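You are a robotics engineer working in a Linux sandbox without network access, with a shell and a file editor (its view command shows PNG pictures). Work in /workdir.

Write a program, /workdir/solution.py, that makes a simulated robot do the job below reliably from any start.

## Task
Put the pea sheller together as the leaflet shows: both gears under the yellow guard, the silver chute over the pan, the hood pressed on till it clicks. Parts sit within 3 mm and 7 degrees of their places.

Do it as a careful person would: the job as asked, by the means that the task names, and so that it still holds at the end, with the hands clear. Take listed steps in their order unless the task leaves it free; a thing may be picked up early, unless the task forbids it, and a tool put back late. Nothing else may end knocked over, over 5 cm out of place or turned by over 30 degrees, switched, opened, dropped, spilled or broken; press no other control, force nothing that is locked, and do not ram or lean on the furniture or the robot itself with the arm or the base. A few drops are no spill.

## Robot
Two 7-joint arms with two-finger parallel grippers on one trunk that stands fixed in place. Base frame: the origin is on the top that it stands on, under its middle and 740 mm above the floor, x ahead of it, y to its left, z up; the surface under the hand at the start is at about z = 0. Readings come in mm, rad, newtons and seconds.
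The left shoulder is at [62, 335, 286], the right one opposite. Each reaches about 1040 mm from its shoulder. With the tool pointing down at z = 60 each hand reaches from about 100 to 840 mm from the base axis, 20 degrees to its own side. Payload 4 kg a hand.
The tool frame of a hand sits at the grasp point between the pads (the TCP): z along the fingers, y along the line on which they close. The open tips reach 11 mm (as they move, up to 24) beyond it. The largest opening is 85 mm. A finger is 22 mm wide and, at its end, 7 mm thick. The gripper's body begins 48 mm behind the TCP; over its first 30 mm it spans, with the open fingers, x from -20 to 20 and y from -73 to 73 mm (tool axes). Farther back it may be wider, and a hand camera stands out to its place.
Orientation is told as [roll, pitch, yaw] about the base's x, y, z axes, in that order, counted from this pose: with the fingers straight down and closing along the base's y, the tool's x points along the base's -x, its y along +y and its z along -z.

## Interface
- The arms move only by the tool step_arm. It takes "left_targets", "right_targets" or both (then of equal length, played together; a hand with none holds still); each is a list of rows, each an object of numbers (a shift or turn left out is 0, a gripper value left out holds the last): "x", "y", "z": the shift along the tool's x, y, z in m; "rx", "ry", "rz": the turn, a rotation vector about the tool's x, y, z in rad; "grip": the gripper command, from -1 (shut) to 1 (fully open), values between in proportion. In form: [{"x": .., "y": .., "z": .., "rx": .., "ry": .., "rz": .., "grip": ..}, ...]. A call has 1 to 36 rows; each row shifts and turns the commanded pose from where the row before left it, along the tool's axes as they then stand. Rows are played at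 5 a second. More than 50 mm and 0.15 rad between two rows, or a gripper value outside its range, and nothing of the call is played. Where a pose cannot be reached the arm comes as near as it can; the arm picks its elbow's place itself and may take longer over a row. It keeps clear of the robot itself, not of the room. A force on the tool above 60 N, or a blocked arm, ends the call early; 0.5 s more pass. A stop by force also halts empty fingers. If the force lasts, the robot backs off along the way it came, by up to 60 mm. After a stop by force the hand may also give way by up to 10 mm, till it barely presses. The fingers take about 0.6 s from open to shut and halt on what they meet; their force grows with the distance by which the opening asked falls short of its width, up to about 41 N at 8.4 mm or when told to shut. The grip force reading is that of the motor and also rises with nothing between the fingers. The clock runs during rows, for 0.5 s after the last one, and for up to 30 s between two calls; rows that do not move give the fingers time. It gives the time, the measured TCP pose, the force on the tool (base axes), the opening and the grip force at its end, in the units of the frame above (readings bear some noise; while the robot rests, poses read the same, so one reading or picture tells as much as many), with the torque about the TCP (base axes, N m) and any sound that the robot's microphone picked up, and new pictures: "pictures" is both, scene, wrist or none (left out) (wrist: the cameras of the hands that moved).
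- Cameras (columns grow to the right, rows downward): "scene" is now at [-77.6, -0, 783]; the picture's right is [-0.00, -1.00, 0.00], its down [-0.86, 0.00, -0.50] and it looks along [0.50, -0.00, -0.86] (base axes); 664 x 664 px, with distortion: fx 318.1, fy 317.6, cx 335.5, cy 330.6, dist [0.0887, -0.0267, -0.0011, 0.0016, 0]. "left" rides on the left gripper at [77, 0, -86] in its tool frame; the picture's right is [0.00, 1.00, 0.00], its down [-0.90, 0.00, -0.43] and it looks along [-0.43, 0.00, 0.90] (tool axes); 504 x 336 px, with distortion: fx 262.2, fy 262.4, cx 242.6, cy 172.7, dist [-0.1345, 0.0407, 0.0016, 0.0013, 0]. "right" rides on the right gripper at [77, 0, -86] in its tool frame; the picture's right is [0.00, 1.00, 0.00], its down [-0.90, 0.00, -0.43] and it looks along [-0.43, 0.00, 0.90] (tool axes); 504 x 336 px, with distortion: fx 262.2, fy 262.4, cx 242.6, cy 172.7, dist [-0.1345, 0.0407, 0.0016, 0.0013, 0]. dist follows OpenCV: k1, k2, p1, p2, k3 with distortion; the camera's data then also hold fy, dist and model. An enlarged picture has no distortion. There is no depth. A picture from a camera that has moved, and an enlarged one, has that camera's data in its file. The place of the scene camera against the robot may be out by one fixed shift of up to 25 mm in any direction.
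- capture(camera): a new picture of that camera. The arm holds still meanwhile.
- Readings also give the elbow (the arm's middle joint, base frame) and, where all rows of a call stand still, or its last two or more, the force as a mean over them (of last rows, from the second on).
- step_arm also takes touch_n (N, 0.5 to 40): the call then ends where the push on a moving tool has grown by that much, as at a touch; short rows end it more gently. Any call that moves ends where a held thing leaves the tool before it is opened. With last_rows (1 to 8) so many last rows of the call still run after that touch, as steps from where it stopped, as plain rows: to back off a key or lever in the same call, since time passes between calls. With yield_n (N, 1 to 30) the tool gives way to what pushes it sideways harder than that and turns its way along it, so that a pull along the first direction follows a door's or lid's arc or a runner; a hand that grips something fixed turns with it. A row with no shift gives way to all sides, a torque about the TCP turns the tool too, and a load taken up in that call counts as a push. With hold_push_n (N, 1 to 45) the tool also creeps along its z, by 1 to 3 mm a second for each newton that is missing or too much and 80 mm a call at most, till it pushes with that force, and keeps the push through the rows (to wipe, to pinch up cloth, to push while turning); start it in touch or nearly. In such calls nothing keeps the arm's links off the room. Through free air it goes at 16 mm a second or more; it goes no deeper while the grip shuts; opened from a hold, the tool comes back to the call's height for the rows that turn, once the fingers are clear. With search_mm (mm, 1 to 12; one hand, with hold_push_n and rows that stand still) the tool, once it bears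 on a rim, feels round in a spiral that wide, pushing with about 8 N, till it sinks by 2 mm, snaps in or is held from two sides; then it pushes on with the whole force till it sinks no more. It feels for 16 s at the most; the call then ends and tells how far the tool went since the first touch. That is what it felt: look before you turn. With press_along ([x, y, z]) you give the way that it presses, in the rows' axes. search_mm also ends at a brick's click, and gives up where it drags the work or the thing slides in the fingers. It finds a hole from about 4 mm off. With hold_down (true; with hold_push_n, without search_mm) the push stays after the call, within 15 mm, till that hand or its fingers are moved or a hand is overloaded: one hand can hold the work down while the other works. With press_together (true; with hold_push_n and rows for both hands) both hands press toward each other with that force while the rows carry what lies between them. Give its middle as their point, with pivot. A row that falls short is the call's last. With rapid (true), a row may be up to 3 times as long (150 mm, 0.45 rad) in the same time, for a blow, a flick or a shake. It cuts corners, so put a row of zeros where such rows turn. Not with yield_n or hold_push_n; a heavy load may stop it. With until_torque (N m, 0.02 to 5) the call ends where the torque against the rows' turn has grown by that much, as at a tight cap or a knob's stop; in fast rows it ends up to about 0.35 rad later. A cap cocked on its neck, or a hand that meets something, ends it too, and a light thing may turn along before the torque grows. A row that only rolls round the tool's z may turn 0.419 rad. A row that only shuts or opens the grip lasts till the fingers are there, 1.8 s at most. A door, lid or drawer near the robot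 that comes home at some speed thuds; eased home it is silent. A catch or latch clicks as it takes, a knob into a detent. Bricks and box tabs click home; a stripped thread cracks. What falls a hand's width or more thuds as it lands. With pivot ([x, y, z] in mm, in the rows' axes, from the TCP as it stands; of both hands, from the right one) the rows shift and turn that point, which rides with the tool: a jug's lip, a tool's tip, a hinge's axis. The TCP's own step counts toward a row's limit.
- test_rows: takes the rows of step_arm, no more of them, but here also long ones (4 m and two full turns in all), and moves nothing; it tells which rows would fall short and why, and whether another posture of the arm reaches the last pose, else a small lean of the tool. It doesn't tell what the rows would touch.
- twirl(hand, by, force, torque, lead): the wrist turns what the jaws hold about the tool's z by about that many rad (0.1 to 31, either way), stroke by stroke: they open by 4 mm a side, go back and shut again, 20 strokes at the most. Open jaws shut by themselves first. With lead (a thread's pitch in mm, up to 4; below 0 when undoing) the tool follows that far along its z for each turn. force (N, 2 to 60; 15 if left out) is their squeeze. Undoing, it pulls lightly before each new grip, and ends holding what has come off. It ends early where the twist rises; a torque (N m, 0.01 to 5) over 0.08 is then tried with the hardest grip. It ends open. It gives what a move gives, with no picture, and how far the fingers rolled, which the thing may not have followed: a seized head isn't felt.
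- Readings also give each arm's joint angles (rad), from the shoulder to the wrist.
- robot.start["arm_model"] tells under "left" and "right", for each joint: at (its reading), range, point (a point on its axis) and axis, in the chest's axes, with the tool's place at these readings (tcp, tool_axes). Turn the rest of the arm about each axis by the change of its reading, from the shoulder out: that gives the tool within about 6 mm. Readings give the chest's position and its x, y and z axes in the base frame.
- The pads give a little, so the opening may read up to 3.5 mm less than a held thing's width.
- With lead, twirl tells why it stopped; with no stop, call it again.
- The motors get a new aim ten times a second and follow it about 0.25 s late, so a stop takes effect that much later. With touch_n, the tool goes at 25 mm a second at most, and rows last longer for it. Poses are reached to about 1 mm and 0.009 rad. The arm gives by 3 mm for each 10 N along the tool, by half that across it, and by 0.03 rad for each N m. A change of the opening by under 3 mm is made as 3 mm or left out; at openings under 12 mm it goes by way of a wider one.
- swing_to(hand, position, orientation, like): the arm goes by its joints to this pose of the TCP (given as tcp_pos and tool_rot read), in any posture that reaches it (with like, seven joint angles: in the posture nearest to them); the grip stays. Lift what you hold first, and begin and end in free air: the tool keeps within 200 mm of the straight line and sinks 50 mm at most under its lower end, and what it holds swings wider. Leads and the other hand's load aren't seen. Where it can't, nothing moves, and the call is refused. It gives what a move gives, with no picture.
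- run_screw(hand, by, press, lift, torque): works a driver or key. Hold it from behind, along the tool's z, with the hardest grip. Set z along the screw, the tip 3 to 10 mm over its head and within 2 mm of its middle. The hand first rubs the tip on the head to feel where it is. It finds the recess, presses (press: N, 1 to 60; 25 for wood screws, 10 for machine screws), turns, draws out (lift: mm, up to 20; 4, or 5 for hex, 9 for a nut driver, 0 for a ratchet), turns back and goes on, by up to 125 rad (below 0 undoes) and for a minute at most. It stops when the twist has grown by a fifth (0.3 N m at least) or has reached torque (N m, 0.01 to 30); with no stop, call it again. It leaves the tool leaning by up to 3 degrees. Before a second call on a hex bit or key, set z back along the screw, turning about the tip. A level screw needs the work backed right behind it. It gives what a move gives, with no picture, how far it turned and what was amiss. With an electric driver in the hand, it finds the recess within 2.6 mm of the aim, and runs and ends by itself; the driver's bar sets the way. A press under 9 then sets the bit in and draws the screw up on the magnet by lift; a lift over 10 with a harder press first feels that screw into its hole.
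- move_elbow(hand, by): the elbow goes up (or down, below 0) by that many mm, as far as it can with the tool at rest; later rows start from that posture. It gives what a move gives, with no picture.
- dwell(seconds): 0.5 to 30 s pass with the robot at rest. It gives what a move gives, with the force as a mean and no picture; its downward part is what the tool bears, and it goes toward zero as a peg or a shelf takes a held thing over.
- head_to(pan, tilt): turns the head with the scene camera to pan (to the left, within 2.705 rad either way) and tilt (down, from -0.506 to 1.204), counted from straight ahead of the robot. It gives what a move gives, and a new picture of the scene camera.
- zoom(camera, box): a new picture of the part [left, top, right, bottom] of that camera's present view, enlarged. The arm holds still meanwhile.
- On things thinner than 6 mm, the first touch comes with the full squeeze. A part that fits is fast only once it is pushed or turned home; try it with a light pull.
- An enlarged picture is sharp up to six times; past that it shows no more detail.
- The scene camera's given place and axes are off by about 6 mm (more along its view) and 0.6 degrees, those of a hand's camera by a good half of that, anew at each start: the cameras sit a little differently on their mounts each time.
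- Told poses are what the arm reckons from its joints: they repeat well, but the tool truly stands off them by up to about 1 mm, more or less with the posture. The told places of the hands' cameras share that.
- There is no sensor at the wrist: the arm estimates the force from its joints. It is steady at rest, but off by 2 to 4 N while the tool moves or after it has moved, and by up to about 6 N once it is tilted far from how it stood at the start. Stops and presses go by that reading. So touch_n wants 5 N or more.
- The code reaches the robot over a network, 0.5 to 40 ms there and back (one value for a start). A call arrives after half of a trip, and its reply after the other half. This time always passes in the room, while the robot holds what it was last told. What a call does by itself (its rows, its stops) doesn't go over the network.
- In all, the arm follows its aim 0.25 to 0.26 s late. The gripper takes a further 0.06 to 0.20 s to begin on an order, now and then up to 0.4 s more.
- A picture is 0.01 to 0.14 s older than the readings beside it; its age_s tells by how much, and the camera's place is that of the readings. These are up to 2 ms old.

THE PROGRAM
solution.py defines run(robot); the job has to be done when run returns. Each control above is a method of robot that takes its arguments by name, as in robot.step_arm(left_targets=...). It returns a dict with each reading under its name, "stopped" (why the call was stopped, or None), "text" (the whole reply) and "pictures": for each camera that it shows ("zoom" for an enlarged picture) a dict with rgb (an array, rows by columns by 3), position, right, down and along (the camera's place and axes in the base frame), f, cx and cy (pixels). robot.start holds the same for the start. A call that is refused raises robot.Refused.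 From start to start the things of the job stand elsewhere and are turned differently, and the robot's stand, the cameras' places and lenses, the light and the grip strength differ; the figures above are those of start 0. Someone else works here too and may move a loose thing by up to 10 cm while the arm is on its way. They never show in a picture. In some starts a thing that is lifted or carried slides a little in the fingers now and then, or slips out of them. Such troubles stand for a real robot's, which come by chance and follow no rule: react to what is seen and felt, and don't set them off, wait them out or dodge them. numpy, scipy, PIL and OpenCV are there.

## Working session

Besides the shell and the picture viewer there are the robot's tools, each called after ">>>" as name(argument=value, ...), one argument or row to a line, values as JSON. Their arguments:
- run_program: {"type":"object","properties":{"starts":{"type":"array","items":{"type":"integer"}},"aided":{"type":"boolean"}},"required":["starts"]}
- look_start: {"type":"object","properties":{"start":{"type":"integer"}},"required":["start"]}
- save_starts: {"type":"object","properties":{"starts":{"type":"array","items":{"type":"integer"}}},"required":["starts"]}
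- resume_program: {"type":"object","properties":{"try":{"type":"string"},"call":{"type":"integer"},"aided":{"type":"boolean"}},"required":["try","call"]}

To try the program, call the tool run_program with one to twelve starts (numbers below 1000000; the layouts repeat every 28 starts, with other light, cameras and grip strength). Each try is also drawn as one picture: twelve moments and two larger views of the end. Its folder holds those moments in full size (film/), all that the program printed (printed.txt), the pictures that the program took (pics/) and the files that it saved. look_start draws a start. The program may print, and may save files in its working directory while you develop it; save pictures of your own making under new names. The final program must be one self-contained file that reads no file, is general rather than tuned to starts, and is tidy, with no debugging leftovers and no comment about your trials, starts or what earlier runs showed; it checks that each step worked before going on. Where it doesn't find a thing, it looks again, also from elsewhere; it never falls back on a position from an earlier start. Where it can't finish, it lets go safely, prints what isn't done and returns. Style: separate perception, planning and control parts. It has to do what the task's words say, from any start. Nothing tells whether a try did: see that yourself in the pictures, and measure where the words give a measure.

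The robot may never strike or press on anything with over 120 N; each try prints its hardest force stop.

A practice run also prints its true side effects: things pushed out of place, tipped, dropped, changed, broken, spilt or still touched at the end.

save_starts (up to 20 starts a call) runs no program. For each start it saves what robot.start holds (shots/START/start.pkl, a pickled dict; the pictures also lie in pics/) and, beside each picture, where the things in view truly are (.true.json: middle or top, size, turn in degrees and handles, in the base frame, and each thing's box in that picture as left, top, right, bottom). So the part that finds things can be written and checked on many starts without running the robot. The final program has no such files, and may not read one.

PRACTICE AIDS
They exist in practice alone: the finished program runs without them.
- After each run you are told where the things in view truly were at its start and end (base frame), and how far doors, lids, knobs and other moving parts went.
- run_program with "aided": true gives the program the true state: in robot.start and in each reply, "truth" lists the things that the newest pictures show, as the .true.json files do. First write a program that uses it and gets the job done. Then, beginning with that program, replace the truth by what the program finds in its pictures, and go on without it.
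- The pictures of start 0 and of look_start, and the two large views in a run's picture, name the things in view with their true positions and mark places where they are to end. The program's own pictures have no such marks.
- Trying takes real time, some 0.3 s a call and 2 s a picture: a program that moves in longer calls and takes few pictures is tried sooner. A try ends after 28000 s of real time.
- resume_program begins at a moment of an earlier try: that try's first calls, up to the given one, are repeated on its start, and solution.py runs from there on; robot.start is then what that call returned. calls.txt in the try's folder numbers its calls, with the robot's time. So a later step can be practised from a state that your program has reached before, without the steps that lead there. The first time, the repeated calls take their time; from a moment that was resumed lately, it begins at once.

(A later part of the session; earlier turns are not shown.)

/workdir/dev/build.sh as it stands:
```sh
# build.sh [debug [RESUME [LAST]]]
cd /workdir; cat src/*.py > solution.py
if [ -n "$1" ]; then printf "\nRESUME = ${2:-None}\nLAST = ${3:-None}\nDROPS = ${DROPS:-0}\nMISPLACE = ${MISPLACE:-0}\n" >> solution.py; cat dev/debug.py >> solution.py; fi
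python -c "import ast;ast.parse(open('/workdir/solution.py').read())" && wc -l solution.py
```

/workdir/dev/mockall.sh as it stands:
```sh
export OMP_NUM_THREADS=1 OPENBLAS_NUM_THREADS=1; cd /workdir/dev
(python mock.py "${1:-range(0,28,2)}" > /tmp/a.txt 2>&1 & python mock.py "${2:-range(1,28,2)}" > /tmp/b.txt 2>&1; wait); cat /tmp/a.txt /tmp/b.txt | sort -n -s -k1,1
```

```bash
cd /workdir; sed -n 520,673p src/60_job.py; cat src/50_control.py; nproc
```

```text
    def drag(self, thing):
        """Bear on a thing with the shut fingertips and draw it into the open; whether there was a way to try."""
        move = self.planner.dragging(thing)
        if not move:
            return False
        arm = move.arm
        self.mover.set_out(arm, move.path, 0)
        self.mover.follow(arm, [move.tool], 10)
        if not self.rig.feel(arm, shifted(move.tool, -Z * (FINGER_GAP + 8)), 2, 7):
            self.rig.play(arm, [shifted(arm.tool, -2.5 * Z)])
            self.rig.feel(arm, shifted(arm.aim, move.stroke), 5, 18)
            thing.pose = shifted(thing.pose, (arm.tool - move.tool)[:3, 3] * (1, 1, 0))
        self.mover.follow(arm, [shifted(arm.tool, Z * (move.tool - arm.tool)[2, 3]), move.path[-1]], 10)
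        self.scout.inspect(thing)
        return True

    def tip_out(self, thing):
        """If a thing lies in the pan: take the pan, tip it out over the table and put it back."""
        if not self.bench.in_pan(thing):
            return False
        step = STEPS[0]
        self.bench.take(thing)
        self.bench.unseat(step, self.bench.seat(step))
        transfer = self.approach(self.planner.slanted, self.bench.known(PAN))
        if not transfer:
            raise Setback('there is no way to take the pan out')
        arm = transfer.arm
        self.pick(transfer)
        path, course = self.planner.pouring(arm) or (None, None)
        if path:
            self.mover.follow(arm, path + course[1:])
            self.rig.call('dwell', seconds=1)
            self.mover.fall = self.checked_fall = arm.tool[:3, 3]
            self.mover.follow(arm, course[-2::-1])
        self.seat(step, transfer)
        return True

    def free(self, thing):
        """Do something about a thing that no grasp fits."""
        remedies = (self.tip_out, self.drag, self.clear_round) if thing.astray else (self.clear_round, self.drag)
        if not any(remedy(thing) for remedy in remedies):
            self.scout.doubt(self.busy_arm(), thing)
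            raise Setback(f'there is no way to take the {thing.kind.name}')

    def place(self, step):
        """Take a part to its seat, or make it easier to take; whether it is then seated."""
        if self.bench.missing(step.kind):
            self.scout.track_down(step.kind)
        if self.bench.sitter(step):
            return True
        known, plan = self.bench.known(step.kind), functools.partial(self.planner.transfer, step)
        if not known:
            raise Setback(f'no {step.kind.name} is to be found')
        things = [thing for thing in known if self.bench.on_board(thing.centre)] or known
        transfer = self.approach(plan, things)
        if not transfer:
            self.scout.inspect(things[0])
            transfer = self.approach(plan, things)
        if not transfer:
            self.free(things[0])
            return False
        self.pick(transfer)
        if transfer.laying:
            self.lay_down(transfer.arm, transfer.laying)
            return False
        self.seat(step, transfer)
        return True

    def press_home(self, step):
        """Press on the hood's handle with shut fingertips, harder and harder, until it clicks."""
        arm, frame = self.busy_arm(), self.bench.frame.pose
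        top = apply(frame, step.seat + Z * (HOOD.shape.hi[2] + tip_reach(0)))
        tools = [pose(top + 25 * Z, frame[:3, :3] @ turn(Z * k * np.pi / 2) @ TOOL_DOWN) for k in range(4)]
        self.rig.set_jaws(arm, 0)
        above = self.mover.go(arm, *sorted(tools, key=lambda tool: abs(spin_between(arm.tool, tool))))
        self.rig.feel(arm, shifted(above, -28 * Z), 3, 6)
        if abs(arm.tool[2, 3] - top[2]) < 4:
            for newtons in (15, 25, 35, 45):
                if not self.rig.heard_click():
                    self.rig.press(arm, newtons)
            if not self.rig.heard_click():
                self.rig.play(arm, between(arm.aim, shifted(arm.aim, -4.5 * Z), 1))
        self.rig.travel(arm, [shifted(arm.tool, 85 * Z)], 15)
        self.rig.set_jaws(arm, 50)
        if not self.rig.heard_click():
            self.bench.unseat(step, self.bench.seat(step))
            raise Setback('the hood did not click')

    def attempt(self, step):
        """Make one move toward doing a step, or an earlier one that has come undone; whether all these are done."""
        undone = [other for other in STEPS[:STEPS.index(step) + 1] if not self.bench.sitter(other)]
        if undone and not (self.place(undone[0]) and len(undone) == 1):
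            return False
        if step.kind is HOOD and not self.rig.heard_click():
            self.press_home(step)
        return True

    def recover(self):
        for arm in self.arms:
            if arm.load:
                self.put_back(arm)
        fall, frame = self.mover.fall, self.bench.frame
        if fall is not self.checked_fall and np.linalg.norm((fall - frame.pose[:3, 3])[:2]) < 220:
            self.checked_fall = fall
            self.scout.hunt(self.busy_arm(), frame, self.bench.lost())
        if self.scout.calibrated:
            self.scout.survey()

    def persist(self, tries, action, *arguments):
        """Repeat an action until it says that it is done, recovering from setbacks."""
        trouble = None
        for _ in range(tries):
            try:
                if trouble:
                    self.recover()
                trouble = None
                if action(*arguments):
                    return
            except Setback as setback:
                print(f'Setback: {setback}.')
                trouble = setback
        raise Stuck(trouble or 'it takes too many moves')

    def prepare(self):
        self.persist(2, self.scout.find_frame)
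        for arm in self.arms:
            self.persist(3, self.scout.calibrate, arm)
        with contextlib.suppress(Setback):
            self.scout.search(self.scout.survey(), PARTS, 4)

    def fit(self, step):
        self.persist(12, self.attempt, step)

    def wind_up(self):
        """Lay down whatever is still held, and take the hands away."""
        for arm in sorted(self.arms, key=lambda arm: arm.at_home):
            for _ in range(3):
                with contextlib.suppress(Setback):
                    if arm.load:
                        self.put_back(arm)
                    self.mover.park(arm)


def run(robot):
    job = Job(robot)
    try:
        job.prepare()
        for step in STEPS:
            job.fit(step)
        print('The pea sheller is put together, and its hood has clicked.')
    except Stuck as trouble:
        undone = [step.kind.name for step in STEPS if not job.bench.sitter(step)]
        print(f'Stopped, as {trouble}. Not in place:', ', '.join(undone))
    job.wind_up()


# =============================================================================================
# Control: the arms and the cameras
# =============================================================================================

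class Setback(Exception):
    """Something went wrong that another attempt may mend."""


def tool_pose(position, angles):
    return pose(position, Rotation.from_euler('xyz', angles).as_matrix() @ TOOL_DOWN)


def camera_pose(picture):
    axes = np.c_[picture['right'], picture['down'], picture['along']]
    return pose(picture['position'], Rotation.from_matrix(axes).as_matrix())


class Arm:
    """One arm: what was last read of it, and what it holds."""

    def __init__(self, name, start):
        self.name = name
        self.chain = Chain(start['arm_model'][name], pose(start['chest position'], np.transpose(start['chest axes'])))
        self.ready = np.array([.1, .1, 0, 1.1, 0, 1.65, 1.57])
        self.home = self.chain.forward(self.ready)[0]
        self.porch = self.chain.forward(self.ready + .5 * np.eye(7)[0])[0]     # from here the joints swing home
        self.parked = self.chain.bodies(self.ready, 85, 8)
        self.foot = self.parked[0]
        self.load = None
        self.trail = []             # the waypoints that the hand has passed since it was last at home
        self.bias = np.zeros(3)     # from where the joints say that the tool is, to where it is
        self.read(start)
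        self.aim = self.tool
        self.mount = inverse(self.tool) @ camera_pose(start['pictures'][name])

    def read(self, reply):
        self.tool = tool_pose(self.bias + reply[f'{self.name}_tcp_pos'], reply[f'{self.name}_tool_rot'])
        self.joints = np.array(reply[f'{self.name}_joint angles'], float)
        self.width = float(np.clip(reply[f'{self.name}_gripper_width'], 0, 85))
        self.held_up = np.linalg.norm(reply[f'{self.name}_force']) > 8
        self.emptied = 'left the tool' in str(reply.get('stopped'))
        self._bodies = None

    def sent_to(self, aim):
        """Keep track of the commanded pose, from which rows count. It isn't told, but each call ends close to it
        unless something holds the hand up."""
        close = gap_between(aim, self.tool) < 2.5 and angle_between(aim, self.tool) < .025
        self.aim = aim if self.held_up else part_way(aim, self.tool, .15 if close else 1)

    def correct(self, shift):
        """From now on, take the tool to be that far across the table from where it was thought to be."""
        shift = shift * (1, 1, 0)
        self.bias, self.tool, self.aim = self.bias + shift, shifted(self.tool, shift), shifted(self.aim, shift)

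    @property
    def at_home(self):
        return gap_between(self.tool, self.home) < 15

    def bodies(self):
        self._bodies = self._bodies or self.chain.bodies(self.joints, self.width, 8)
        return self._bodies

    def hand(self):
        return Body(draw_hand(round(self.load.width if self.load else self.width)), self.tool, .8)

    def held(self):
        return Body(self.load.kind.shape, self.tool @ self.load.grip, 1)


class Rig:
    """The robot's controls, in poses instead of rows."""

    def __init__(self, robot):
        self.robot = robot
        self.arms = [Arm(name, robot.start) for name in HANDS]
        self.heard = ''
        self.blocked = False        # whether the room stopped an arm in the last rows played

    def call(self, control, **arguments):
        try:
            reply = getattr(self.robot, control)(**arguments)
        except self.robot.Refused as refusal:
            raise Setback(f'the robot refused {control}: {refusal}') from None
        for arm in self.arms:
            if f'{arm.name}_tcp_pos' in reply:
                arm.read(reply)
        self.heard += str(reply.get('heard') or '')
        return reply

    @staticmethod
    def rows(start, poses):
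        steps = [inverse(a) @ b for a, b in zip([start] + poses, poses)]
        return [dict(zip(('x', 'y', 'z', 'rx', 'ry', 'rz'), map(float, np.r_[step[:3, 3] / 1000, rotvec_of(step)])))
                for step in steps]

    def reaches(self, arm, waypoints):
        """Whether the robot says that the arm can follow a path once the other one is parked."""
        try:
            reply = self.robot.test_rows(**{f'{arm.name}_targets': self.rows(arm.aim, waypoints[:36])})
        except self.robot.Refused:
            return False
        in_the_way = 'other arm' in reply['text'] and not all(other.at_home for other in self.arms if other is not arm)
        return in_the_way or 'fall short' not in reply['text']

    def play(self, arm, poses, **options):
        """Go through the poses, one a row; whether that ended unhindered."""
        for first in range(0, len(poses), 36):
            batch = poses[first:first + 36]
            stopped = self.call('step_arm', **{f'{arm.name}_targets': self.rows(arm.aim, batch)}, **options)['stopped']
            arm.sent_to(arm.tool if stopped else batch[-1])
            self.blocked = 'blocked' in (stopped or '')
            if stopped:
                return False
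        return True

    def travel(self, arm, waypoints, stride=47):
        """Go along straight lines through free air, halting at corners; whether the hand got there.
        An arm that is blocked on the way goes back a little."""
        poses, ends, joints = [], [arm.aim] + waypoints, arm.joints
        arm.trail = ends[:-1] if arm.at_home else arm.trail + ends[:-1]
        for index, (start, goal) in enumerate(zip(ends, waypoints)):
            if gap_between(start, goal) > .02 or angle_between(start, goal) > .001:
                leg, joints = paced(arm.chain, joints, start, goal, stride)
                poses += leg
                onward = ends[min(index + 2, len(waypoints))] - goal
                if gap_between(start, goal) > 8 and unit((goal - start)[:3, 3]) @ unit(onward[:3, 3]) < .8:
                    poses.append(goal)
        unhindered = self.play(arm, poses or waypoints[-1:])
        if self.blocked and poses:
            passed = np.argmin([gap_between(at, arm.tool) + 300 * angle_between(at, arm.tool) for at in poses])
            self.play(arm, between(arm.aim, (ends[:1] * 2 + poses)[passed], 20))
            self.blocked = True
        return unhindered and gap_between(arm.tool, waypoints[-1]) < 6 and angle_between(arm.tool, waypoints[-1]) < .05

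    def swing(self, arm, tool, joints):
        """Go by the joints to a pose, in the posture nearest to these joint angles."""
        angles = Rotation.from_matrix(tool[:3, :3] @ TOOL_DOWN.T).as_euler('xyz')
        with contextlib.suppress(Setback):
            reply = self.call('swing_to', hand=arm.name, position=(tool[:3, 3] - arm.bias).tolist(),
                              orientation=angles.tolist(), like=joints.tolist())
            arm.sent_to(arm.tool if reply['stopped'] else tool)

    def feel(self, arm, goal, stride, touch):
        """Go slowly to a pose, and stop if the push on the tool grows by 'touch' newtons."""
        return self.play(arm, between(arm.aim, goal, stride), touch_n=touch)

    def set_jaws(self, arm, width):
        self.call('step_arm', **{f'{arm.name}_targets': [{'grip': float(np.clip(width / 42.5 - 1, -1, 1))}]})

    def open_to(self, arm, width):
        if abs(arm.width - width) > 3:
            self.set_jaws(arm, width)

    def probe(self, arm):
        """With a part caught on a rim, feel round in a spiral until it sinks. A spiral that runs out leaves the
        commanded pose off the tool, so the arm is then told to be where it is."""
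        reply = self.call('step_arm', **{f'{arm.name}_targets': [{'z': 0.0}] * 5}, hold_push_n=12, search_mm=4,
                          press_along=(-arm.tool[2, :3]).tolist())
        arm.sent_to(arm.tool)
        if not reply['stopped']:
            self.swing(arm, arm.tool, arm.joints)

    def press(self, arm, newtons):
        """Push along the tool with that force. The arm gives, so the commanded pose then lies well past the tool."""
        self.call('step_arm', **{f'{arm.name}_targets': [{'z': 0.0}] * 12}, hold_push_n=newtons)
        arm.sent_to(arm.tool)

    def heard_click(self):
        return 'click' in self.heard or 'snap' in self.heard


class Cameras:
    """Takes enlarged pictures, with each camera's pose corrected by what has been learnt of its error."""

    def __init__(self, rig, bench):
        self.rig, self.bench = rig, bench
        self.lenses = rig.robot.start['pictures']
        self.errors = {name: np.eye(4) for name in self.lenses}

    def frame_of(self, name, camera, points):
        """The box in a camera's plain picture that holds these points."""
        lens = self.lenses[name]
        local = apply(inverse(camera @ self.errors[name]), points)
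        flat = np.clip(local[:, :2] / np.maximum(local[:, 2:], 1), -1.1, 1.1)
        squared = np.sum(flat ** 2, axis=1, keepdims=True)
        first, second = lens.get('dist', (0, 0))[:2]
        pixels = flat * (1 + first * squared + second * squared ** 2) * lens['f'] + (lens['cx'], lens['cy'])
        size = np.array(lens['rgb'].shape[1::-1])
        lo, hi = np.clip(pixels.min(0), 0, size), np.clip(pixels.max(0), 0, size)
        extent = size * np.clip(np.max((hi - lo) / size), .22, 1)
        corner = np.clip((lo + hi - extent) / 2, 0, size - extent)
        return corner, extent

    def take(self, name, corner, extent, hiders):
        size = np.tile(self.lenses[name]['rgb'].shape[1::-1], 2)
        frame = np.clip(np.r_[corner, corner + extent], 0, size)
        picture = self.rig.call('zoom', camera=name, box=[int(side) for side in frame])['pictures']['zoom']
        bias = sum(arm.bias for arm in self.rig.arms if arm.name == name)
        return View(picture['rgb'], picture['f'], (picture['cx'], picture['cy']),
                    shifted(camera_pose(picture), bias) @ self.errors[name], hiders)

    def tiled(self, name, corner, extent, hiders):
        return stitched([self.take(name, corner + extent / 2 * np.array(tile) - 4, extent / 2 + 8, hiders)
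                         for tile in itertools.product((0, 1), repeat=2)])

    def robot_bodies(self, but=None):
        limbs = [body for arm in self.rig.arms if arm is not but for body in arm.bodies()]
        return [Body(HEAD_POST, np.eye(4), 4)] + limbs

    def overview(self):
        """The whole table, as the scene camera sees it."""
        corners = np.array([(x, y, 0) for x in (-40, 1090) for y in (-560, 520)])
        window = self.frame_of('scene', camera_pose(self.lenses['scene']), corners)
        return self.tiled('scene', *window, self.robot_bodies())

    def all_round(self, arm):
        """All that a hand's camera sees."""
        size = np.array(self.lenses[arm.name]['rgb'].shape[1::-1])
        return self.tiled(arm.name, np.zeros(2), size, self.robot_bodies(arm) + [arm.foot, arm.hand()])

    def window(self, arm, points, margin):
        """The box in the picture of a hand's camera that holds the space round these points."""
        around = (np.asarray(points)[:, None] + margin * np.vstack([np.eye(3), -np.eye(3)])).reshape(-1, 3)
        return self.frame_of(arm.name, arm.tool @ arm.mount, around)

    def close_up(self, arm, points, margin, but=None):
        """The space round these points, as a hand's camera sees it, with all known things in it."""
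        hiders = [arm.hand(), Body(HEAD_POST, np.eye(4), 2), arm.foot, *self.bench.bodies(but)]
        return self.take(arm.name, *self.window(arm, points, margin), hiders)

    def in_detail(self, arm, point, margin):
        """The space round a point, as a hand's camera sees it in four pictures."""
        hiders = [arm.hand(), Body(HEAD_POST, np.eye(4), 2), arm.foot]
        return self.tiled(arm.name, *self.window(arm, [point], margin), hiders)
2
```

```bash
cd /workdir; sh dev/build.sh; grep -c _Spy solution.py; awk 'length>120' solution.py | wc -l; python -m pyflakes solution.py 2>&1 | head; time sh dev/mockall.sh; sh dev/build.sh; grep -c _Spy solution.py
```

```text
2960 solution.py
0
0
python3.13: No module named pyflakes
0 sim 477 cpu 32 calls 195 tests 66 sw 12 pea p:r0 bronz:r0 bronz:l0 crank:r12 nylon:l0 nylon:l0 plain:r29*33/0 plain:l0 press:l0 press:r11 hull :r0 feed :l0 gear :l0 hood:l44*44/0 hood:l0 |
1 sim 429 cpu 16 calls 171 tests 58 sw 10 pea p:l0 bronz:r0 bronz:r0 crank:r5 nylon:r0 nylon:r0 plain:r11 press:l0 press:l0 hull :r0 feed :l0 gear :r0 hood:r33p1 |
2 sim 436 cpu 9 calls 171 tests 59 sw 11 pea p:l0 bronz:r0 bronz:r0 crank:r12 nylon:r0 nylon:l0 plain:r0 press:l0 press:l0 hull :l0 feed :r0 gear :r0 hood:l33 |
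3 sim 474 cpu 16 calls 193 tests 66 sw 12 pea p:r0 bronz:r0 bronz:l0 crank:r22*22/0 crank:r12 nylon:l0 nylon:l0 plain:l33*33/0 plain:l0 press:l0 press:r0 hull :r0 feed :l0 gear :r0 hood:l33p2 |
4 sim 435 cpu 14 calls 190 tests 64 sw 10 pea p:r0 bronz:r0 bronz:r0*0/0p1 bronz:r0 crank:r22*22/0 crank:r5 nylon:r0 nylon:l0 plain:r0 press:l0 press:r0 hull :l0 feed :l0 gear :l0 hood:l33 |
5 sim 470 cpu 32 calls 195 tests 68 sw 14 pea p:r0 bronz:r0 bronz:l0 crank:r22*22/0 crank:r5 nylon:l0 nylon:l0 plain:l11 press:r0 press:l0 hull :r0 feed :r0 gear :l0 hood:r44*44/0 hood:l0 |
6 sim 447 cpu 17 calls 182 tests 62 sw 11 pea p:r0 bronz:r0 bronz:l11 crank:r12 nylon:l0 nylon:l0 plain:r0*0/0p1 plain:r0 press:r0 press:r0 hull :r0 feed :l0 gear :l0 hood:r0 |
7 sim 401 cpu 11 calls 168 tests 57 sw 9 pea p:r0 bronz:r0 bronz:r0 crank:l12 nylon:r0 nylon:r0 plain:r3 press:l0 press:l0 hull :l0 feed :r0 gear :r0 hood:r0 |
8 sim 474 cpu 11 calls 185 tests 63 sw 12 pea p:r0 bronz:r0 bronz:l0 crank:r22*22/0 crank:r5 nylon:l0 nylon:l0 plain:l11 press:r0 press:r0 hull :r0 feed :l0 gear :r11 hood:l33s0.4 |
9 sim 461 cpu 17 calls 186 tests 66 sw 15 pea p:r22 bronz:l0 bronz:r0 crank:r12 nylon:l0 nylon:r0 plain:l11 press:r0 press:r0 hull :l0 feed :l0 gear :r0 hood:l44*44/0s0.2 hood:r0 |
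10 sim 466 cpu 16 calls 193 tests 65 sw 11 pea p:r0 bronz:l0 bronz:r0 crank:r5 nylon:r0 nylon:l0*0/0p1 nylon:l0 plain:l0 press:l0 press:l0 hull :r0 feed :r0 gear :l0 hood:r55*55/0p1 hood:r0 |
11 sim 429 cpu 13 calls 173 tests 61 sw 13 pea p:l0 bronz:r0 bronz:l0 crank:r12 nylon:l0 nylon:l0 plain:l0 press:r0 press:l0 hull :r0 feed :r0 gear :l0 hood:l33s0.2 |
12 sim 500 cpu 34 calls 198 tests 68 sw 12 pea p:r0 bronz:r0 bronz:l0 crank:r12 nylon:r0 nylon:l0 plain:r44*44/0p1 plain:r0 press:l0 press:l0 hull :r0 feed :l0 gear :l11*11/0 gear :l0 hood:l0 |
13 sim 403 cpu 8 calls 169 tests 58 sw 10 pea p:r0 bronz:l0 bronz:r0 crank:r12 nylon:r0 nylon:l0 plain:l11 press:l0 press:l11 hull :l0 feed :l0 gear :r0 hood:l33 |
14 sim 420 cpu 6 calls 170 tests 58 sw 10 pea p:r0 bronz:r0 bronz:l0 crank:r12 nylon:r0 nylon:l0 plain:l11 press:l0 press:l0 hull :l0 feed :r0 gear :l0 hood:l33p1 |
15 sim 459 cpu 16 calls 191 tests 65 sw 11 pea p:r0 bronz:r0 bronz:r0 crank:r22*22/0 crank:r5 nylon:l0 nylon:r0 plain:l22*22/0 plain:l0 press:r0 press:l0 hull :r0 feed :r0 gear :r0 hood:r33p2 |
16 sim 478 cpu 12 calls 203 tests 67 sw 10 pea p:r0 bronz:r0 bronz:r11 crank:r22*22/0 crank:r5 nylon:r0 nylon:r0*0/0p1 nylon:r0 plain:l44*44/0 plain:r0 press:r0 press:l0 hull :l0 feed :l0 gear :r0 hood:l0 |
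17 sim 428 cpu 13 calls 179 tests 60 sw 9 pea p:l33p2 bronz:l0 bronz:r0 crank:r33*33/0 crank:r5 nylon:r0 nylon:l0 plain:r0 press:r0 press:r0 hull :r0 feed :l0 gear :l0 hood:l0 |
18 sim 450 cpu 10 calls 182 tests 65 sw 14 pea p:r0 bronz:l0 bronz:l0 crank:r12 nylon:l0 nylon:l11 plain:r44*44/0 plain:r0 press:l0 press:r0 hull :r0 feed :l0 gear :r0 hood:l22s0.2 |
19 sim 491 cpu 11 calls 205 tests 69 sw 12 pea p:r0 bronz:r0 bronz:l0 crank:r22*22/0 crank:r5 nylon:r0 nylon:l0 plain:r33*33/0 plain:r0 press:r0 press:l22*22/0p1 press:r0 hull :r0 feed :r0 gear :l0 hood:l0 |
20 sim 433 cpu 11 calls 180 tests 61 sw 10 pea p:l0 bronz:r0 bronz:r0 crank:r33*33/0p2 crank:r5 nylon:r0 nylon:l0 plain:l0 press:r0 press:r11 hull :r0 feed :r0 gear :l0 hood:r0 |
21 sim 443 cpu 13 calls 180 tests 62 sw 11 pea p:l11 bronz:r0 bronz:r0 crank:r12 nylon:r0 nylon:r0 plain:l0 press:l0 press:l11 hull :r0 feed :l0 gear :r0 hood:l44*44/0s0.4 hood:l0 |
22 sim 405 cpu 5 calls 170 tests 58 sw 10 pea p:r0 bronz:l0 bronz:r0 crank:r12 nylon:l0 nylon:r0 plain:r0 press:l0 press:l0 hull :l0 feed :l0 gear :l0 hood:l33s0.2 |
23 sim 451 cpu 13 calls 183 tests 61 sw 10 pea p:r0 bronz:r0 bronz:l0 crank:r22*22/0 crank:r5 nylon:l0 nylon:l0 plain:l0 press:r0 press:l0 hull :l0 feed :l0 gear :l11 hood:l33 |
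24 sim 464 cpu 7 calls 192 tests 66 sw 12 pea p:r33p2 bronz:r0 bronz:l0 crank:r22*22/0 crank:r5 nylon:l0 nylon:l0 plain:l44*44/0s0.4 plain:r0 press:l0 press:l0 hull :r0 feed :l0 gear :l0 hood:l0 |
25 sim 424 cpu 7 calls 171 tests 60 sw 12 pea p:r0 bronz:l0 bronz:l0 crank:r12 nylon:r0 nylon:r0 plain:r0 press:r0 press:l0 hull :r0 feed :l0 gear :r0 hood:l33 |
26 sim 474 cpu 9 calls 193 tests 65 sw 11 pea p:r0 bronz:r0 bronz:r0 crank:r22*22/0 crank:r5 nylon:l0 nylon:l0 plain:r44*44/0 plain:l0 press:r0 press:l0 hull :l0 feed :r0 gear :r0 hood:r0 |
27 sim 434 cpu 6 calls 182 tests 62 sw 11 pea p:l0 bronz:r0 bronz:l0 crank:r22*22/0 crank:r12 nylon:r0 nylon:r0 plain:r0 press:r0 press:l0 hull :r0 feed :r0 gear :l11 hood:l22 |
2960 solution.py
0
real	3m15.355s
user	6m26.153s
sys	0m0.372s
```

```bash
cd /workdir; cp -r src /tmp/src_050; cp solution.py /tmp/solution_050.py; md5sum solution.py
```

```text
7f8be929cbc9fb75698b3db1352986d8  solution.py
```

>>> run_program(
  starts=[328,329,330,331,332,333,334,335,336,337,338,339],
)

```text
start 328: the program ran to its end; ended at 701 s after 469 calls; force stops 0; side effects: none; picture: runs/050_start328/film.png
truly, at the start (base frame, mm): pea pan middle [457.0, -77.0, 17.0], turned -113.0 degrees; bronze bearing middle [27.0, 206.0, 7.0], turned 60.0 degrees; bronze bearing middle [254.0, 109.0, 7.0], turned 123.0 degrees; nylon bearing middle [106.0, -209.0, 13.0], turned -35.0 degrees; nylon bearing middle [135.0, 164.0, 13.0], turned -47.0 degrees; pressure block middle [276.0, 334.0, 10.0], turned 101.0 degrees; pressure block middle [109.0, 35.0, 10.0], turned -83.0 degrees; crank roller middle [178.0, -404.0, 11.0], turned -94.0 degrees; plain roller middle [71.0, -118.0, 13.0], turned 38.0 degrees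; feed chute middle [299.0, 218.0, 23.0], turned -22.0 degrees; hull chute middle [453.0, 60.0, 18.0], turned -129.0 degrees; gear guard middle [489.0, 196.0, 38.0], turned -39.0 degrees; roller hood middle [386.0, -349.0, 16.0], turned 125.0 degrees; leaflet middle [568.0, -384.0, 133.0], turned -87.0 degrees; roller rest middle [290.0, -340.0, 14.0], turned -90.0 degrees
truly, at the end (base frame, mm): pea pan middle [201.0, -90.0, 35.0], turned -90.0 degrees; bronze bearing middle [270.0, -136.0, 93.0], turned 90.0 degrees; nylon bearing middle [270.0, -136.0, 113.0], turned -90.0 degrees; nylon bearing middle [270.0, -44.0, 113.0], turned -90.0 degrees; crank roller middle [270.0, -106.0, 74.0], turned -90.0 degrees; plain roller middle [270.0, -83.0, 126.0], turned -90.0 degrees; feed chute middle [215.0, -90.0, 107.0], turned -90.0 degrees; hull chute middle [325.0, -90.0, 102.0], turned -90.0 degrees; gear guard middle [270.0, -19.0, 110.0], turned -90.0 degrees; roller hood middle [270.0, -90.0, 154.0], turned 90.0 degrees
Setback: the pea pan slipped out of the fingers.
Setback: the feed chute is not where it was seen.
The pea sheller is put together, and its hood has clicked.

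start 329: the program ran to its end; ended at 1002 s after 570 calls; force stops 0; side effects: none; picture: runs/050_start329/film.png
truly, at the start (base frame, mm): pea pan middle [794.0, 137.0, 17.0], turned 92.0 degrees; bronze bearing middle [315.0, -99.0, 7.0], turned -116.0 degrees; bronze bearing middle [554.0, -262.0, 7.0], turned 69.0 degrees; nylon bearing middle [495.0, -239.0, 13.0], turned -46.0 degrees; nylon bearing middle [453.0, 82.0, 13.0], turned 177.0 degrees; pressure block middle [436.0, 187.0, 10.0], turned 166.0 degrees; pressure block middle [77.0, -53.0, 10.0], turned 158.0 degrees; crank roller middle [765.0, -188.0, 11.0], turned 8.0 degrees; plain roller middle [579.0, 76.0, 13.0], turned 151.0 degrees; feed chute middle [171.0, -171.0, 23.0], turned 125.0 degrees; hull chute middle [338.0, -202.0, 18.0], turned 167.0 degrees; gear guard middle [291.0, 15.0, 38.0], turned 78.0 degrees; roller hood middle [973.0, 58.0, 16.0], turned -56.0 degrees
truly, at the end (base frame, mm): pea pan middle [491.0, -98.0, 35.0], turned 0.0 degrees; bronze bearing middle [444.0, -29.0, 93.0], turned 180.0 degrees; bronze bearing middle [536.0, -30.0, 93.0], turned 0.0 degrees; nylon bearing middle [444.0, -30.0, 113.0], turned 0.0 degrees; nylon bearing middle [536.0, -30.0, 113.0], turned 180.0 degrees; pressure block middle [444.0, -30.0, 137.0], turned 180.0 degrees; crank roller middle [508.0, -30.0, 74.0], turned 0.0 degrees; plain roller middle [482.0, -30.0, 126.0], turned 0.0 degrees; feed chute middle [491.0, -85.0, 107.0], turned 0.0 degrees; hull chute middle [490.0, 25.0, 102.0], turned 0.0 degrees; gear guard middle [419.0, -30.0, 110.0], turned 0.0 degrees; roller hood middle [490.0, -30.0, 154.0], turned 0.0 degrees
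Setback: the plain roller slipped out of the fingers.
Setback: the pressure block is not where it was seen.
Setback: the pressure block is not where it was seen.
The pea sheller is put together, and its hood has clicked.

start 330: the program ran to its end; ended at 474 s after 296 calls; force stops 0; side effects: none; picture: runs/050_start330/film.png
truly, at the start (base frame, mm): pea pan middle [429.0, -244.0, 17.0], turned 15.0 degrees; bronze bearing middle [310.0, 48.0, 7.0], turned 53.0 degrees; bronze bearing middle [296.0, 246.0, 7.0], turned 150.0 degrees; nylon bearing middle [310.0, -23.0, 13.0], turned 154.0 degrees; nylon bearing middle [254.0, 80.0, 13.0], turned -31.0 degrees; pressure block middle [453.0, 128.0, 10.0], turned -170.0 degrees; pressure block middle [368.0, 158.0, 10.0], turned -13.0 degrees; crank roller middle [758.0, -133.0, 11.0], turned -1.0 degrees; plain roller middle [605.0, -221.0, 13.0], turned 82.0 degrees; feed chute middle [188.0, -86.0, 23.0], turned 26.0 degrees; hull chute middle [249.0, -273.0, 18.0], turned -152.0 degrees; gear guard middle [92.0, -55.0, 38.0], turned 176.0 degrees; roller hood middle [867.0, 94.0, 16.0], turned -152.0 degrees
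truly, at the end (base frame, mm): pea pan middle [490.0, -97.0, 35.0], turned 0.0 degrees; bronze bearing middle [444.0, -30.0, 93.0], turned 0.0 degrees; bronze bearing middle [536.0, -30.0, 93.0], turned -180.0 degrees; nylon bearing middle [536.0, -30.0, 113.0], turned 180.0 degrees; nylon bearing middle [444.0, -30.0, 113.0], turned 0.0 degrees; pressure block middle [536.0, -30.0, 137.0], turned -180.0 degrees; pressure block middle [444.0, -30.0, 137.0], turned -1.0 degrees; crank roller middle [509.0, -30.0, 74.0], turned 0.0 degrees; plain roller middle [482.0, -30.0, 126.0], turned 0.0 degrees; feed chute middle [490.0, -85.0, 107.0], turned 0.0 degrees; hull chute middle [490.0, 25.0, 102.0], turned 0.0 degrees; gear guard middle [418.0, -30.0, 110.0], turned 0.0 degrees; roller hood middle [490.0, -30.0, 154.0], turned -180.0 degrees
The pea sheller is put together, and its hood has clicked.

start 331: the program ran to its end; ended at 643 s after 404 calls; force stops 0; side effects: none; picture: runs/050_start331/film.png
truly, at the start (base frame, mm): pea pan middle [629.0, -206.0, 17.0], turned -86.0 degrees; bronze bearing middle [276.0, -50.0, 7.0], turned -144.0 degrees; bronze bearing middle [260.0, 80.0, 7.0], turned -143.0 degrees; nylon bearing middle [174.0, -91.0, 13.0], turned 78.0 degrees; nylon bearing middle [445.0, 216.0, 13.0], turned 151.0 degrees; pressure block middle [411.0, -216.0, 10.0], turned 139.0 degrees; pressure block middle [368.0, 195.0, 10.0], turned 47.0 degrees; crank roller middle [840.0, -151.0, 11.0], turned -3.0 degrees; plain roller middle [498.0, 138.0, 13.0], turned -161.0 degrees; feed chute middle [314.0, -251.0, 23.0], turned -148.0 degrees; hull chute middle [119.0, 10.0, 18.0], turned -72.0 degrees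; gear guard middle [129.0, -247.0, 38.0], turned -87.0 degrees; roller hood middle [847.0, 87.0, 16.0], turned -165.0 degrees
truly, at the end (base frame, mm): pea pan middle [490.0, -98.0, 35.0], turned 0.0 degrees; bronze bearing middle [444.0, -30.0, 93.0], turned 180.0 degrees; bronze bearing middle [536.0, -30.0, 93.0], turned -180.0 degrees; nylon bearing middle [444.0, -30.0, 113.0], turned -180.0 degrees; pressure block middle [444.0, -30.0, 137.0], turned -179.0 degrees; pressure block middle [536.0, -30.0, 137.0], turned 0.0 degrees; crank roller middle [507.0, -30.0, 74.0], turned 0.0 degrees; plain roller middle [482.0, -30.0, 126.0], turned 0.0 degrees; feed chute middle [490.0, -85.0, 107.0], turned 0.0 degrees; hull chute middle [490.0, 25.0, 102.0], turned 0.0 degrees; gear guard middle [418.0, -30.0, 110.0], turned 0.0 degrees; roller hood middle [490.0, -30.0, 154.0], turned -180.0 degrees
Setback: the plain roller slipped out of the fingers.
Setback: the hood slipped out of the fingers.
The pea sheller is put together, and its hood has clicked.

start 332: the program ran to its end; ended at 656 s after 397 calls; force stops 0; side effects: none; picture: runs/050_start332/film.png
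truly, at the start (base frame, mm): pea pan middle [895.0, -20.0, 17.0], turned 174.0 degrees; bronze bearing middle [565.0, -219.0, 7.0], turned -113.0 degrees; bronze bearing middle [236.0, -141.0, 7.0], turned 131.0 degrees; nylon bearing middle [165.0, -229.0, 13.0], turned -83.0 degrees; nylon bearing middle [293.0, -7.0, 13.0], turned -159.0 degrees; pressure block middle [441.0, 162.0, 10.0], turned 163.0 degrees; pressure block middle [532.0, 103.0, 10.0], turned 46.0 degrees; crank roller middle [871.0, -134.0, 11.0], turned 5.0 degrees; plain roller middle [919.0, 97.0, 13.0], turned 37.0 degrees; feed chute middle [269.0, 81.0, 23.0], turned -8.0 degrees; hull chute middle [379.0, -343.0, 18.0], turned -166.0 degrees; gear guard middle [137.0, 50.0, 38.0], turned -166.0 degrees; roller hood middle [667.0, 89.0, 16.0], turned 149.0 degrees
truly, at the end (base frame, mm): pea pan middle [490.0, -99.0, 35.0], turned -180.0 degrees; bronze bearing middle [536.0, -30.0, 93.0], turned -180.0 degrees; nylon bearing middle [536.0, -30.0, 113.0], turned 0.0 degrees; nylon bearing middle [444.0, -30.0, 113.0], turned 180.0 degrees; pressure block middle [444.0, -30.0, 137.0], turned 180.0 degrees; pressure block middle [536.0, -30.0, 137.0], turned 0.0 degrees; crank roller middle [507.0, -30.0, 74.0], turned 0.0 degrees; plain roller middle [482.0, -30.0, 126.0], turned 0.0 degrees; feed chute middle [490.0, -85.0, 107.0], turned 0.0 degrees; hull chute middle [490.0, 25.0, 102.0], turned 0.0 degrees; gear guard middle [419.0, -30.0, 110.0], turned 0.0 degrees; roller hood middle [490.0, -30.0, 154.0], turned 180.0 degrees
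Setback: the pea pan sits badly in the fingers.
Setback: the fingers did not close on the bronze bearing.
The pea sheller is put together, and its hood has clicked.

start 333: the program ran to its end; ended at 510 s after 303 calls; force stops 0; side effects: none; picture: runs/050_start333/film.png
truly, at the start (base frame, mm): pea pan middle [557.0, 88.0, 17.0], turned 0.0 degrees; bronze bearing middle [356.0, 92.0, 7.0], turned -65.0 degrees; bronze bearing middle [354.0, 211.0, 7.0], turned 60.0 degrees; nylon bearing middle [401.0, -238.0, 13.0], turned -75.0 degrees; nylon bearing middle [233.0, 124.0, 13.0], turned 45.0 degrees; pressure block middle [467.0, -230.0, 10.0], turned -111.0 degrees; pressure block middle [219.0, -151.0, 10.0], turned 117.0 degrees; crank roller middle [767.0, -179.0, 11.0], turned 18.0 degrees; plain roller middle [546.0, -119.0, 17.0], turned 128.0 degrees; feed chute middle [54.0, -131.0, 23.0], turned -101.0 degrees; hull chute middle [187.0, -36.0, 18.0], turned -16.0 degrees; gear guard middle [325.0, -179.0, 38.0], turned 53.0 degrees; roller hood middle [830.0, -23.0, 16.0], turned 146.0 degrees; roller rest middle [590.0, -22.0, 14.0], turned 18.0 degrees
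truly, at the end (base frame, mm): pea pan middle [391.0, -97.0, 35.0], turned 0.0 degrees; bronze bearing middle [436.0, -30.0, 93.0], turned 0.0 degrees; bronze bearing middle [344.0, -30.0, 93.0], turned 0.0 degrees; nylon bearing middle [344.0, -30.0, 113.0], turned 0.0 degrees; nylon bearing middle [436.0, -30.0, 113.0], turned 0.0 degrees; pressure block middle [344.0, -30.0, 137.0], turned -180.0 degrees; pressure block middle [436.0, -30.0, 137.0], turned -180.0 degrees; crank roller middle [408.0, -30.0, 74.0], turned 0.0 degrees; plain roller middle [382.0, -30.0, 126.0], turned 0.0 degrees; feed chute middle [391.0, -85.0, 107.0], turned 0.0 degrees; hull chute middle [390.0, 25.0, 102.0], turned 0.0 degrees; gear guard middle [319.0, -30.0, 110.0], turned 0.0 degrees; roller hood middle [390.0, -30.0, 154.0], turned -180.0 degrees
The pea sheller is put together, and its hood has clicked.

start 334: the program ran to its end; ended at 1514 s after 949 calls; force stops 0; side effects: none; picture: runs/050_start334/film.png
truly, at the start (base frame, mm): pea pan middle [354.0, -206.0, 17.0], turned 0.0 degrees; bronze bearing middle [536.0, -199.0, 7.0], turned -134.0 degrees; bronze bearing middle [319.0, 8.0, 7.0], turned 75.0 degrees; nylon bearing middle [337.0, 206.0, 13.0], turned 43.0 degrees; nylon bearing middle [282.0, 69.0, 13.0], turned 81.0 degrees; pressure block middle [190.0, -43.0, 10.0], turned -17.0 degrees; pressure block middle [540.0, 78.0, 10.0], turned 91.0 degrees; crank roller middle [859.0, -128.0, 11.0], turned -7.0 degrees; plain roller middle [778.0, 113.0, 13.0], turned -103.0 degrees; feed chute middle [168.0, 203.0, 23.0], turned -63.0 degrees; hull chute middle [206.0, -296.0, 18.0], turned 125.0 degrees; gear guard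 middle [274.0, -110.0, 38.0], turned -159.0 degrees; roller hood middle [660.0, -170.0, 16.0], turned 74.0 degrees
truly, at the end (base frame, mm): pea pan middle [490.0, -98.0, 35.0], turned 0.0 degrees; bronze bearing middle [444.0, -30.0, 93.0], turned 180.0 degrees; bronze bearing middle [280.0, -105.0, 15.0], turned 98.0 degrees; nylon bearing middle [337.0, 206.0, 13.0], turned 43.0 degrees; nylon bearing middle [282.0, 69.0, 13.0], turned 81.0 degrees; pressure block middle [190.0, -43.0, 10.0], turned -17.0 degrees; pressure block middle [540.0, 78.0, 10.0], turned 91.0 degrees; crank roller middle [859.0, -128.0, 11.0], turned -7.0 degrees; plain roller middle [778.0, 113.0, 13.0], turned -103.0 degrees; feed chute middle [168.0, 203.0, 23.0], turned -63.0 degrees; hull chute middle [206.0, -296.0, 18.0], turned 125.0 degrees; gear guard middle [265.0, -117.0, 39.0], turned -157.0 degrees; roller hood middle [660.0, -170.0, 16.0], turned 74.0 degrees
Setback: the pea pan slipped out of the fingers.
Setback: the bronze bearing slipped out of the fingers.
Setback: there is no way to take the bronze bearing.
Setback: the bronze bearing is not where it was seen.
Setback: the bronze bearing is not where it was seen.
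Setback: the bronze bearing is not where it was seen.
Setback: the bronze bearing is not where it was seen.
Setback: no bronze bearing is to be found.
Setback: the bronze bearing is not where it was seen.
Setback: the bronze bearing is not where it was seen.
Setback: the bronze bearing is not where it was seen.
Setback: the bronze bearing is not where it was seen.
Setback: no bronze bearing is to be found.
Stopped, as no bronze bearing is to be found. Not in place: bronze bearing, crank roller, nylon bearing, nylon bearing, plain roller, pressure block, pressure block, hull chute, feed chute, gear guard, hood

start 335: the program ran to its end; ended at 562 s after 341 calls; force stops 0; side effects: none; picture: runs/050_start335/film.png
truly, at the start (base frame, mm): pea pan middle [374.0, 153.0, 17.0], turned 55.0 degrees; bronze bearing middle [464.0, -287.0, 7.0], turned -58.0 degrees; bronze bearing middle [181.0, -131.0, 7.0], turned 109.0 degrees; nylon bearing middle [541.0, -206.0, 13.0], turned 93.0 degrees; nylon bearing middle [475.0, -226.0, 13.0], turned -98.0 degrees; pressure block middle [502.0, 120.0, 10.0], turned 135.0 degrees; pressure block middle [321.0, -1.0, 10.0], turned 55.0 degrees; crank roller middle [859.0, -209.0, 11.0], turned 3.0 degrees; plain roller middle [702.0, -179.0, 13.0], turned 100.0 degrees; feed chute middle [252.0, 226.0, 23.0], turned -174.0 degrees; hull chute middle [223.0, 98.0, 18.0], turned -95.0 degrees; gear guard middle [473.0, 63.0, 38.0], turned 106.0 degrees; roller hood middle [793.0, 97.0, 16.0], turned 22.0 degrees
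truly, at the end (base frame, mm): pea pan middle [489.0, -97.0, 35.0], turned 0.0 degrees; bronze bearing middle [444.0, -30.0, 93.0], turned 0.0 degrees; nylon bearing middle [536.0, -30.0, 113.0], turned 180.0 degrees; nylon bearing middle [444.0, -30.0, 113.0], turned -180.0 degrees; pressure block middle [536.0, -30.0, 137.0], turned -180.0 degrees; pressure block middle [444.0, -30.0, 137.0], turned 0.0 degrees; crank roller middle [509.0, -30.0, 74.0], turned 0.0 degrees; plain roller middle [482.0, -30.0, 126.0], turned 0.0 degrees; feed chute middle [491.0, -85.0, 107.0], turned 0.0 degrees; hull chute middle [490.0, 25.0, 102.0], turned 0.0 degrees; gear guard middle [419.0, -30.0, 110.0], turned 0.0 degrees; roller hood middle [490.0, -30.0, 154.0], turned 0.0 degrees
Setback: the crank roller slipped out of the fingers.
The pea sheller is put together, and its hood has clicked.

start 336: the program ran to its end; ended at 606 s after 355 calls; force stops 0; side effects: none; picture: runs/050_start336/film.png
truly, at the start (base frame, mm): pea pan middle [522.0, -221.0, 17.0], turned 130.0 degrees; bronze bearing middle [198.0, 190.0, 7.0], turned -35.0 degrees; bronze bearing middle [215.0, -317.0, 7.0], turned 159.0 degrees; nylon bearing middle [217.0, -200.0, 13.0], turned 136.0 degrees; nylon bearing middle [443.0, 103.0, 13.0], turned -175.0 degrees; pressure block middle [282.0, 46.0, 10.0], turned -125.0 degrees; pressure block middle [401.0, -182.0, 10.0], turned 64.0 degrees; crank roller middle [782.0, -136.0, 11.0], turned -2.0 degrees; plain roller middle [730.0, 36.0, 16.0], turned 77.0 degrees; feed chute middle [309.0, 134.0, 23.0], turned 171.0 degrees; hull chute middle [278.0, -45.0, 18.0], turned 4.0 degrees; gear guard middle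 [129.0, -202.0, 38.0], turned -29.0 degrees; roller hood middle [921.0, 75.0, 16.0], turned 137.0 degrees; leaflet middle [672.0, 299.0, 133.0], turned 3.0 degrees
truly, at the end (base frame, mm): pea pan middle [490.0, -98.0, 35.0], turned -180.0 degrees; bronze bearing middle [444.0, -30.0, 93.0], turned 0.0 degrees; nylon bearing middle [444.0, -29.0, 113.0], turned -180.0 degrees; pressure block middle [444.0, -30.0, 137.0], turned -179.0 degrees; pressure block middle [536.0, -29.0, 137.0], turned 0.0 degrees; crank roller middle [508.0, -30.0, 74.0], turned 0.0 degrees; plain roller middle [481.0, -30.0, 126.0], turned 0.0 degrees; feed chute middle [490.0, -85.0, 107.0], turned 0.0 degrees; hull chute middle [490.0, 25.0, 102.0], turned 0.0 degrees; gear guard middle [419.0, -30.0, 110.0], turned 0.0 degrees; roller hood middle [490.0, -30.0, 154.0], turned -180.0 degrees
Setback: the nylon bearing slipped out of the fingers.
The pea sheller is put together, and its hood has clicked.

start 337: the program ran to its end; ended at 510 s after 305 calls; force stops 0; side effects: none; picture: runs/050_start337/film.png
truly, at the start (base frame, mm): pea pan middle [307.0, 151.0, 17.0], turned -75.0 degrees; bronze bearing middle [342.0, -256.0, 7.0], turned -114.0 degrees; bronze bearing middle [132.0, -28.0, 7.0], turned -97.0 degrees; nylon bearing middle [228.0, -53.0, 13.0], turned -55.0 degrees; nylon bearing middle [525.0, -154.0, 13.0], turned 42.0 degrees; pressure block middle [139.0, -80.0, 10.0], turned -132.0 degrees; pressure block middle [284.0, -212.0, 10.0], turned -53.0 degrees; crank roller middle [675.0, -226.0, 11.0], turned 9.0 degrees; plain roller middle [543.0, -40.0, 13.0], turned -113.0 degrees; feed chute middle [62.0, -175.0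, 23.0], turned -11.0 degrees; hull chute middle [28.0, 128.0, 18.0], turned 117.0 degrees; gear guard middle [196.0, 30.0, 38.0], turned 116.0 degrees; roller hood middle [851.0, -21.0, 16.0], turned 87.0 degrees; leaflet middle [621.0, 311.0, 133.0], turned 4.0 degrees; roller rest middle [640.0, -10.0, 14.0], turned 0.0 degrees
truly, at the end (base frame, mm): pea pan middle [391.0, -98.0, 35.0], turned 0.0 degrees; bronze bearing middle [344.0, -30.0, 93.0], turned 180.0 degrees; nylon bearing middle [344.0, -30.0, 113.0], turned 0.0 degrees; nylon bearing middle [436.0, -29.0, 113.0], turned 0.0 degrees; pressure block middle [436.0, -30.0, 137.0], turned 1.0 degrees; crank roller middle [406.0, -30.0, 74.0], turned 0.0 degrees; plain roller middle [382.0, -29.0, 126.0], turned 0.0 degrees; feed chute middle [390.0, -85.0, 107.0], turned 0.0 degrees; hull chute middle [390.0, 25.0, 102.0], turned 0.0 degrees; gear guard middle [318.0, -29.0, 110.0], turned 0.0 degrees; roller hood middle [390.0, -30.0, 154.0], turned -180.0 degrees
The pea sheller is put together, and its hood has clicked.

start 338: the program ran to its end; ended at 585 s after 360 calls; force stops 0; side effects: none; picture: runs/050_start338/film.png
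truly, at the start (base frame, mm): pea pan middle [666.0, 82.0, 17.0], turned -43.0 degrees; bronze bearing middle [350.0, -207.0, 7.0], turned 143.0 degrees; bronze bearing middle [236.0, 149.0, 7.0], turned -89.0 degrees; nylon bearing middle [443.0, -194.0, 13.0], turned -50.0 degrees; nylon bearing middle [323.0, -278.0, 13.0], turned -57.0 degrees; pressure block middle [571.0, 128.0, 10.0], turned 40.0 degrees; pressure block middle [461.0, 135.0, 10.0], turned 82.0 degrees; crank roller middle [791.0, -118.0, 11.0], turned 0.0 degrees; plain roller middle [741.0, -213.0, 13.0], turned 173.0 degrees; feed chute middle [151.0, -24.0, 23.0], turned -97.0 degrees; hull chute middle [355.0, 154.0, 18.0], turned -106.0 degrees; gear guard middle [24.0, 102.0, 38.0], turned -172.0 degrees; roller hood middle [832.0, 9.0, 16.0], turned -57.0 degrees; roller rest middle [690.0, -10.0, 14.0], turned 0.0 degrees
truly, at the end (base frame, mm): pea pan middle [441.0, -99.0, 35.0], turned 0.0 degrees; bronze bearing middle [394.0, -30.0, 93.0], turned 180.0 degrees; bronze bearing middle [486.0, -30.0, 93.0], turned 0.0 degrees; nylon bearing middle [394.0, -30.0, 113.0], turned 0.0 degrees; nylon bearing middle [486.0, -30.0, 113.0], turned 0.0 degrees; pressure block middle [394.0, -30.0, 137.0], turned 0.0 degrees; pressure block middle [486.0, -30.0, 137.0], turned 0.0 degrees; crank roller middle [458.0, -30.0, 74.0], turned 0.0 degrees; plain roller middle [432.0, -30.0, 126.0], turned 0.0 degrees; feed chute middle [441.0, -85.0, 107.0], turned 0.0 degrees; hull chute middle [440.0, 25.0, 102.0], turned 0.0 degrees; gear guard middle [369.0, -30.0, 110.0], turned 0.0 degrees; roller hood middle [440.0, -30.0, 154.0], turned 0.0 degrees
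Setback: the plain roller slipped out of the fingers.
Setback: the plain roller slipped out of the fingers.
Setback: the feed chute slipped out of the fingers.
The pea sheller is put together, and its hood has clicked.

start 339: the program ran to its end; ended at 549 s after 331 calls; force stops 0; side effects: none; picture: runs/050_start339/film.png
truly, at the start (base frame, mm): pea pan middle [675.0, -165.0, 17.0], turned 97.0 degrees; bronze bearing middle [423.0, 131.0, 7.0], turned 151.0 degrees; bronze bearing middle [278.0, 9.0, 7.0], turned 29.0 degrees; nylon bearing middle [510.0, 76.0, 13.0], turned -46.0 degrees; nylon bearing middle [267.0, -318.0, 13.0], turned -114.0 degrees; pressure block middle [452.0, -199.0, 10.0], turned -91.0 degrees; pressure block middle [352.0, 62.0, 10.0], turned -141.0 degrees; crank roller middle [841.0, -93.0, 11.0], turned 0.0 degrees; plain roller middle [809.0, 91.0, 13.0], turned 113.0 degrees; feed chute middle [69.0, -125.0, 23.0], turned -179.0 degrees; hull chute middle [355.0, -241.0, 18.0], turned -12.0 degrees; gear guard middle [135.0, -37.0, 38.0], turned -149.0 degrees; roller hood middle [935.0, 45.0, 16.0], turned -18.0 degrees; leaflet middle [711.0, 285.0, 133.0], turned 1.0 degrees
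truly, at the end (base frame, mm): pea pan middle [490.0, -98.0, 35.0], turned 180.0 degrees; bronze bearing middle [536.0, -30.0, 93.0], turned -180.0 degrees; bronze bearing middle [444.0, -30.0, 93.0], turned 0.0 degrees; nylon bearing middle [444.0, -30.0, 113.0], turned 0.0 degrees; pressure block middle [536.0, -30.0, 137.0], turned 179.0 degrees; pressure block middle [444.0, -30.0, 137.0], turned 180.0 degrees; crank roller middle [507.0, -30.0, 74.0], turned 0.0 degrees; plain roller middle [482.0, -31.0, 126.0], turned 0.0 degrees; feed chute middle [490.0, -85.0, 107.0], turned 0.0 degrees; hull chute middle [491.0, 25.0, 102.0], turned 0.0 degrees; gear guard middle [418.0, -30.0, 110.0], turned 0.0 degrees; roller hood middle [490.0, -30.0, 154.0], turned 0.0 degrees
The pea sheller is put together, and its hood has clicked.
```

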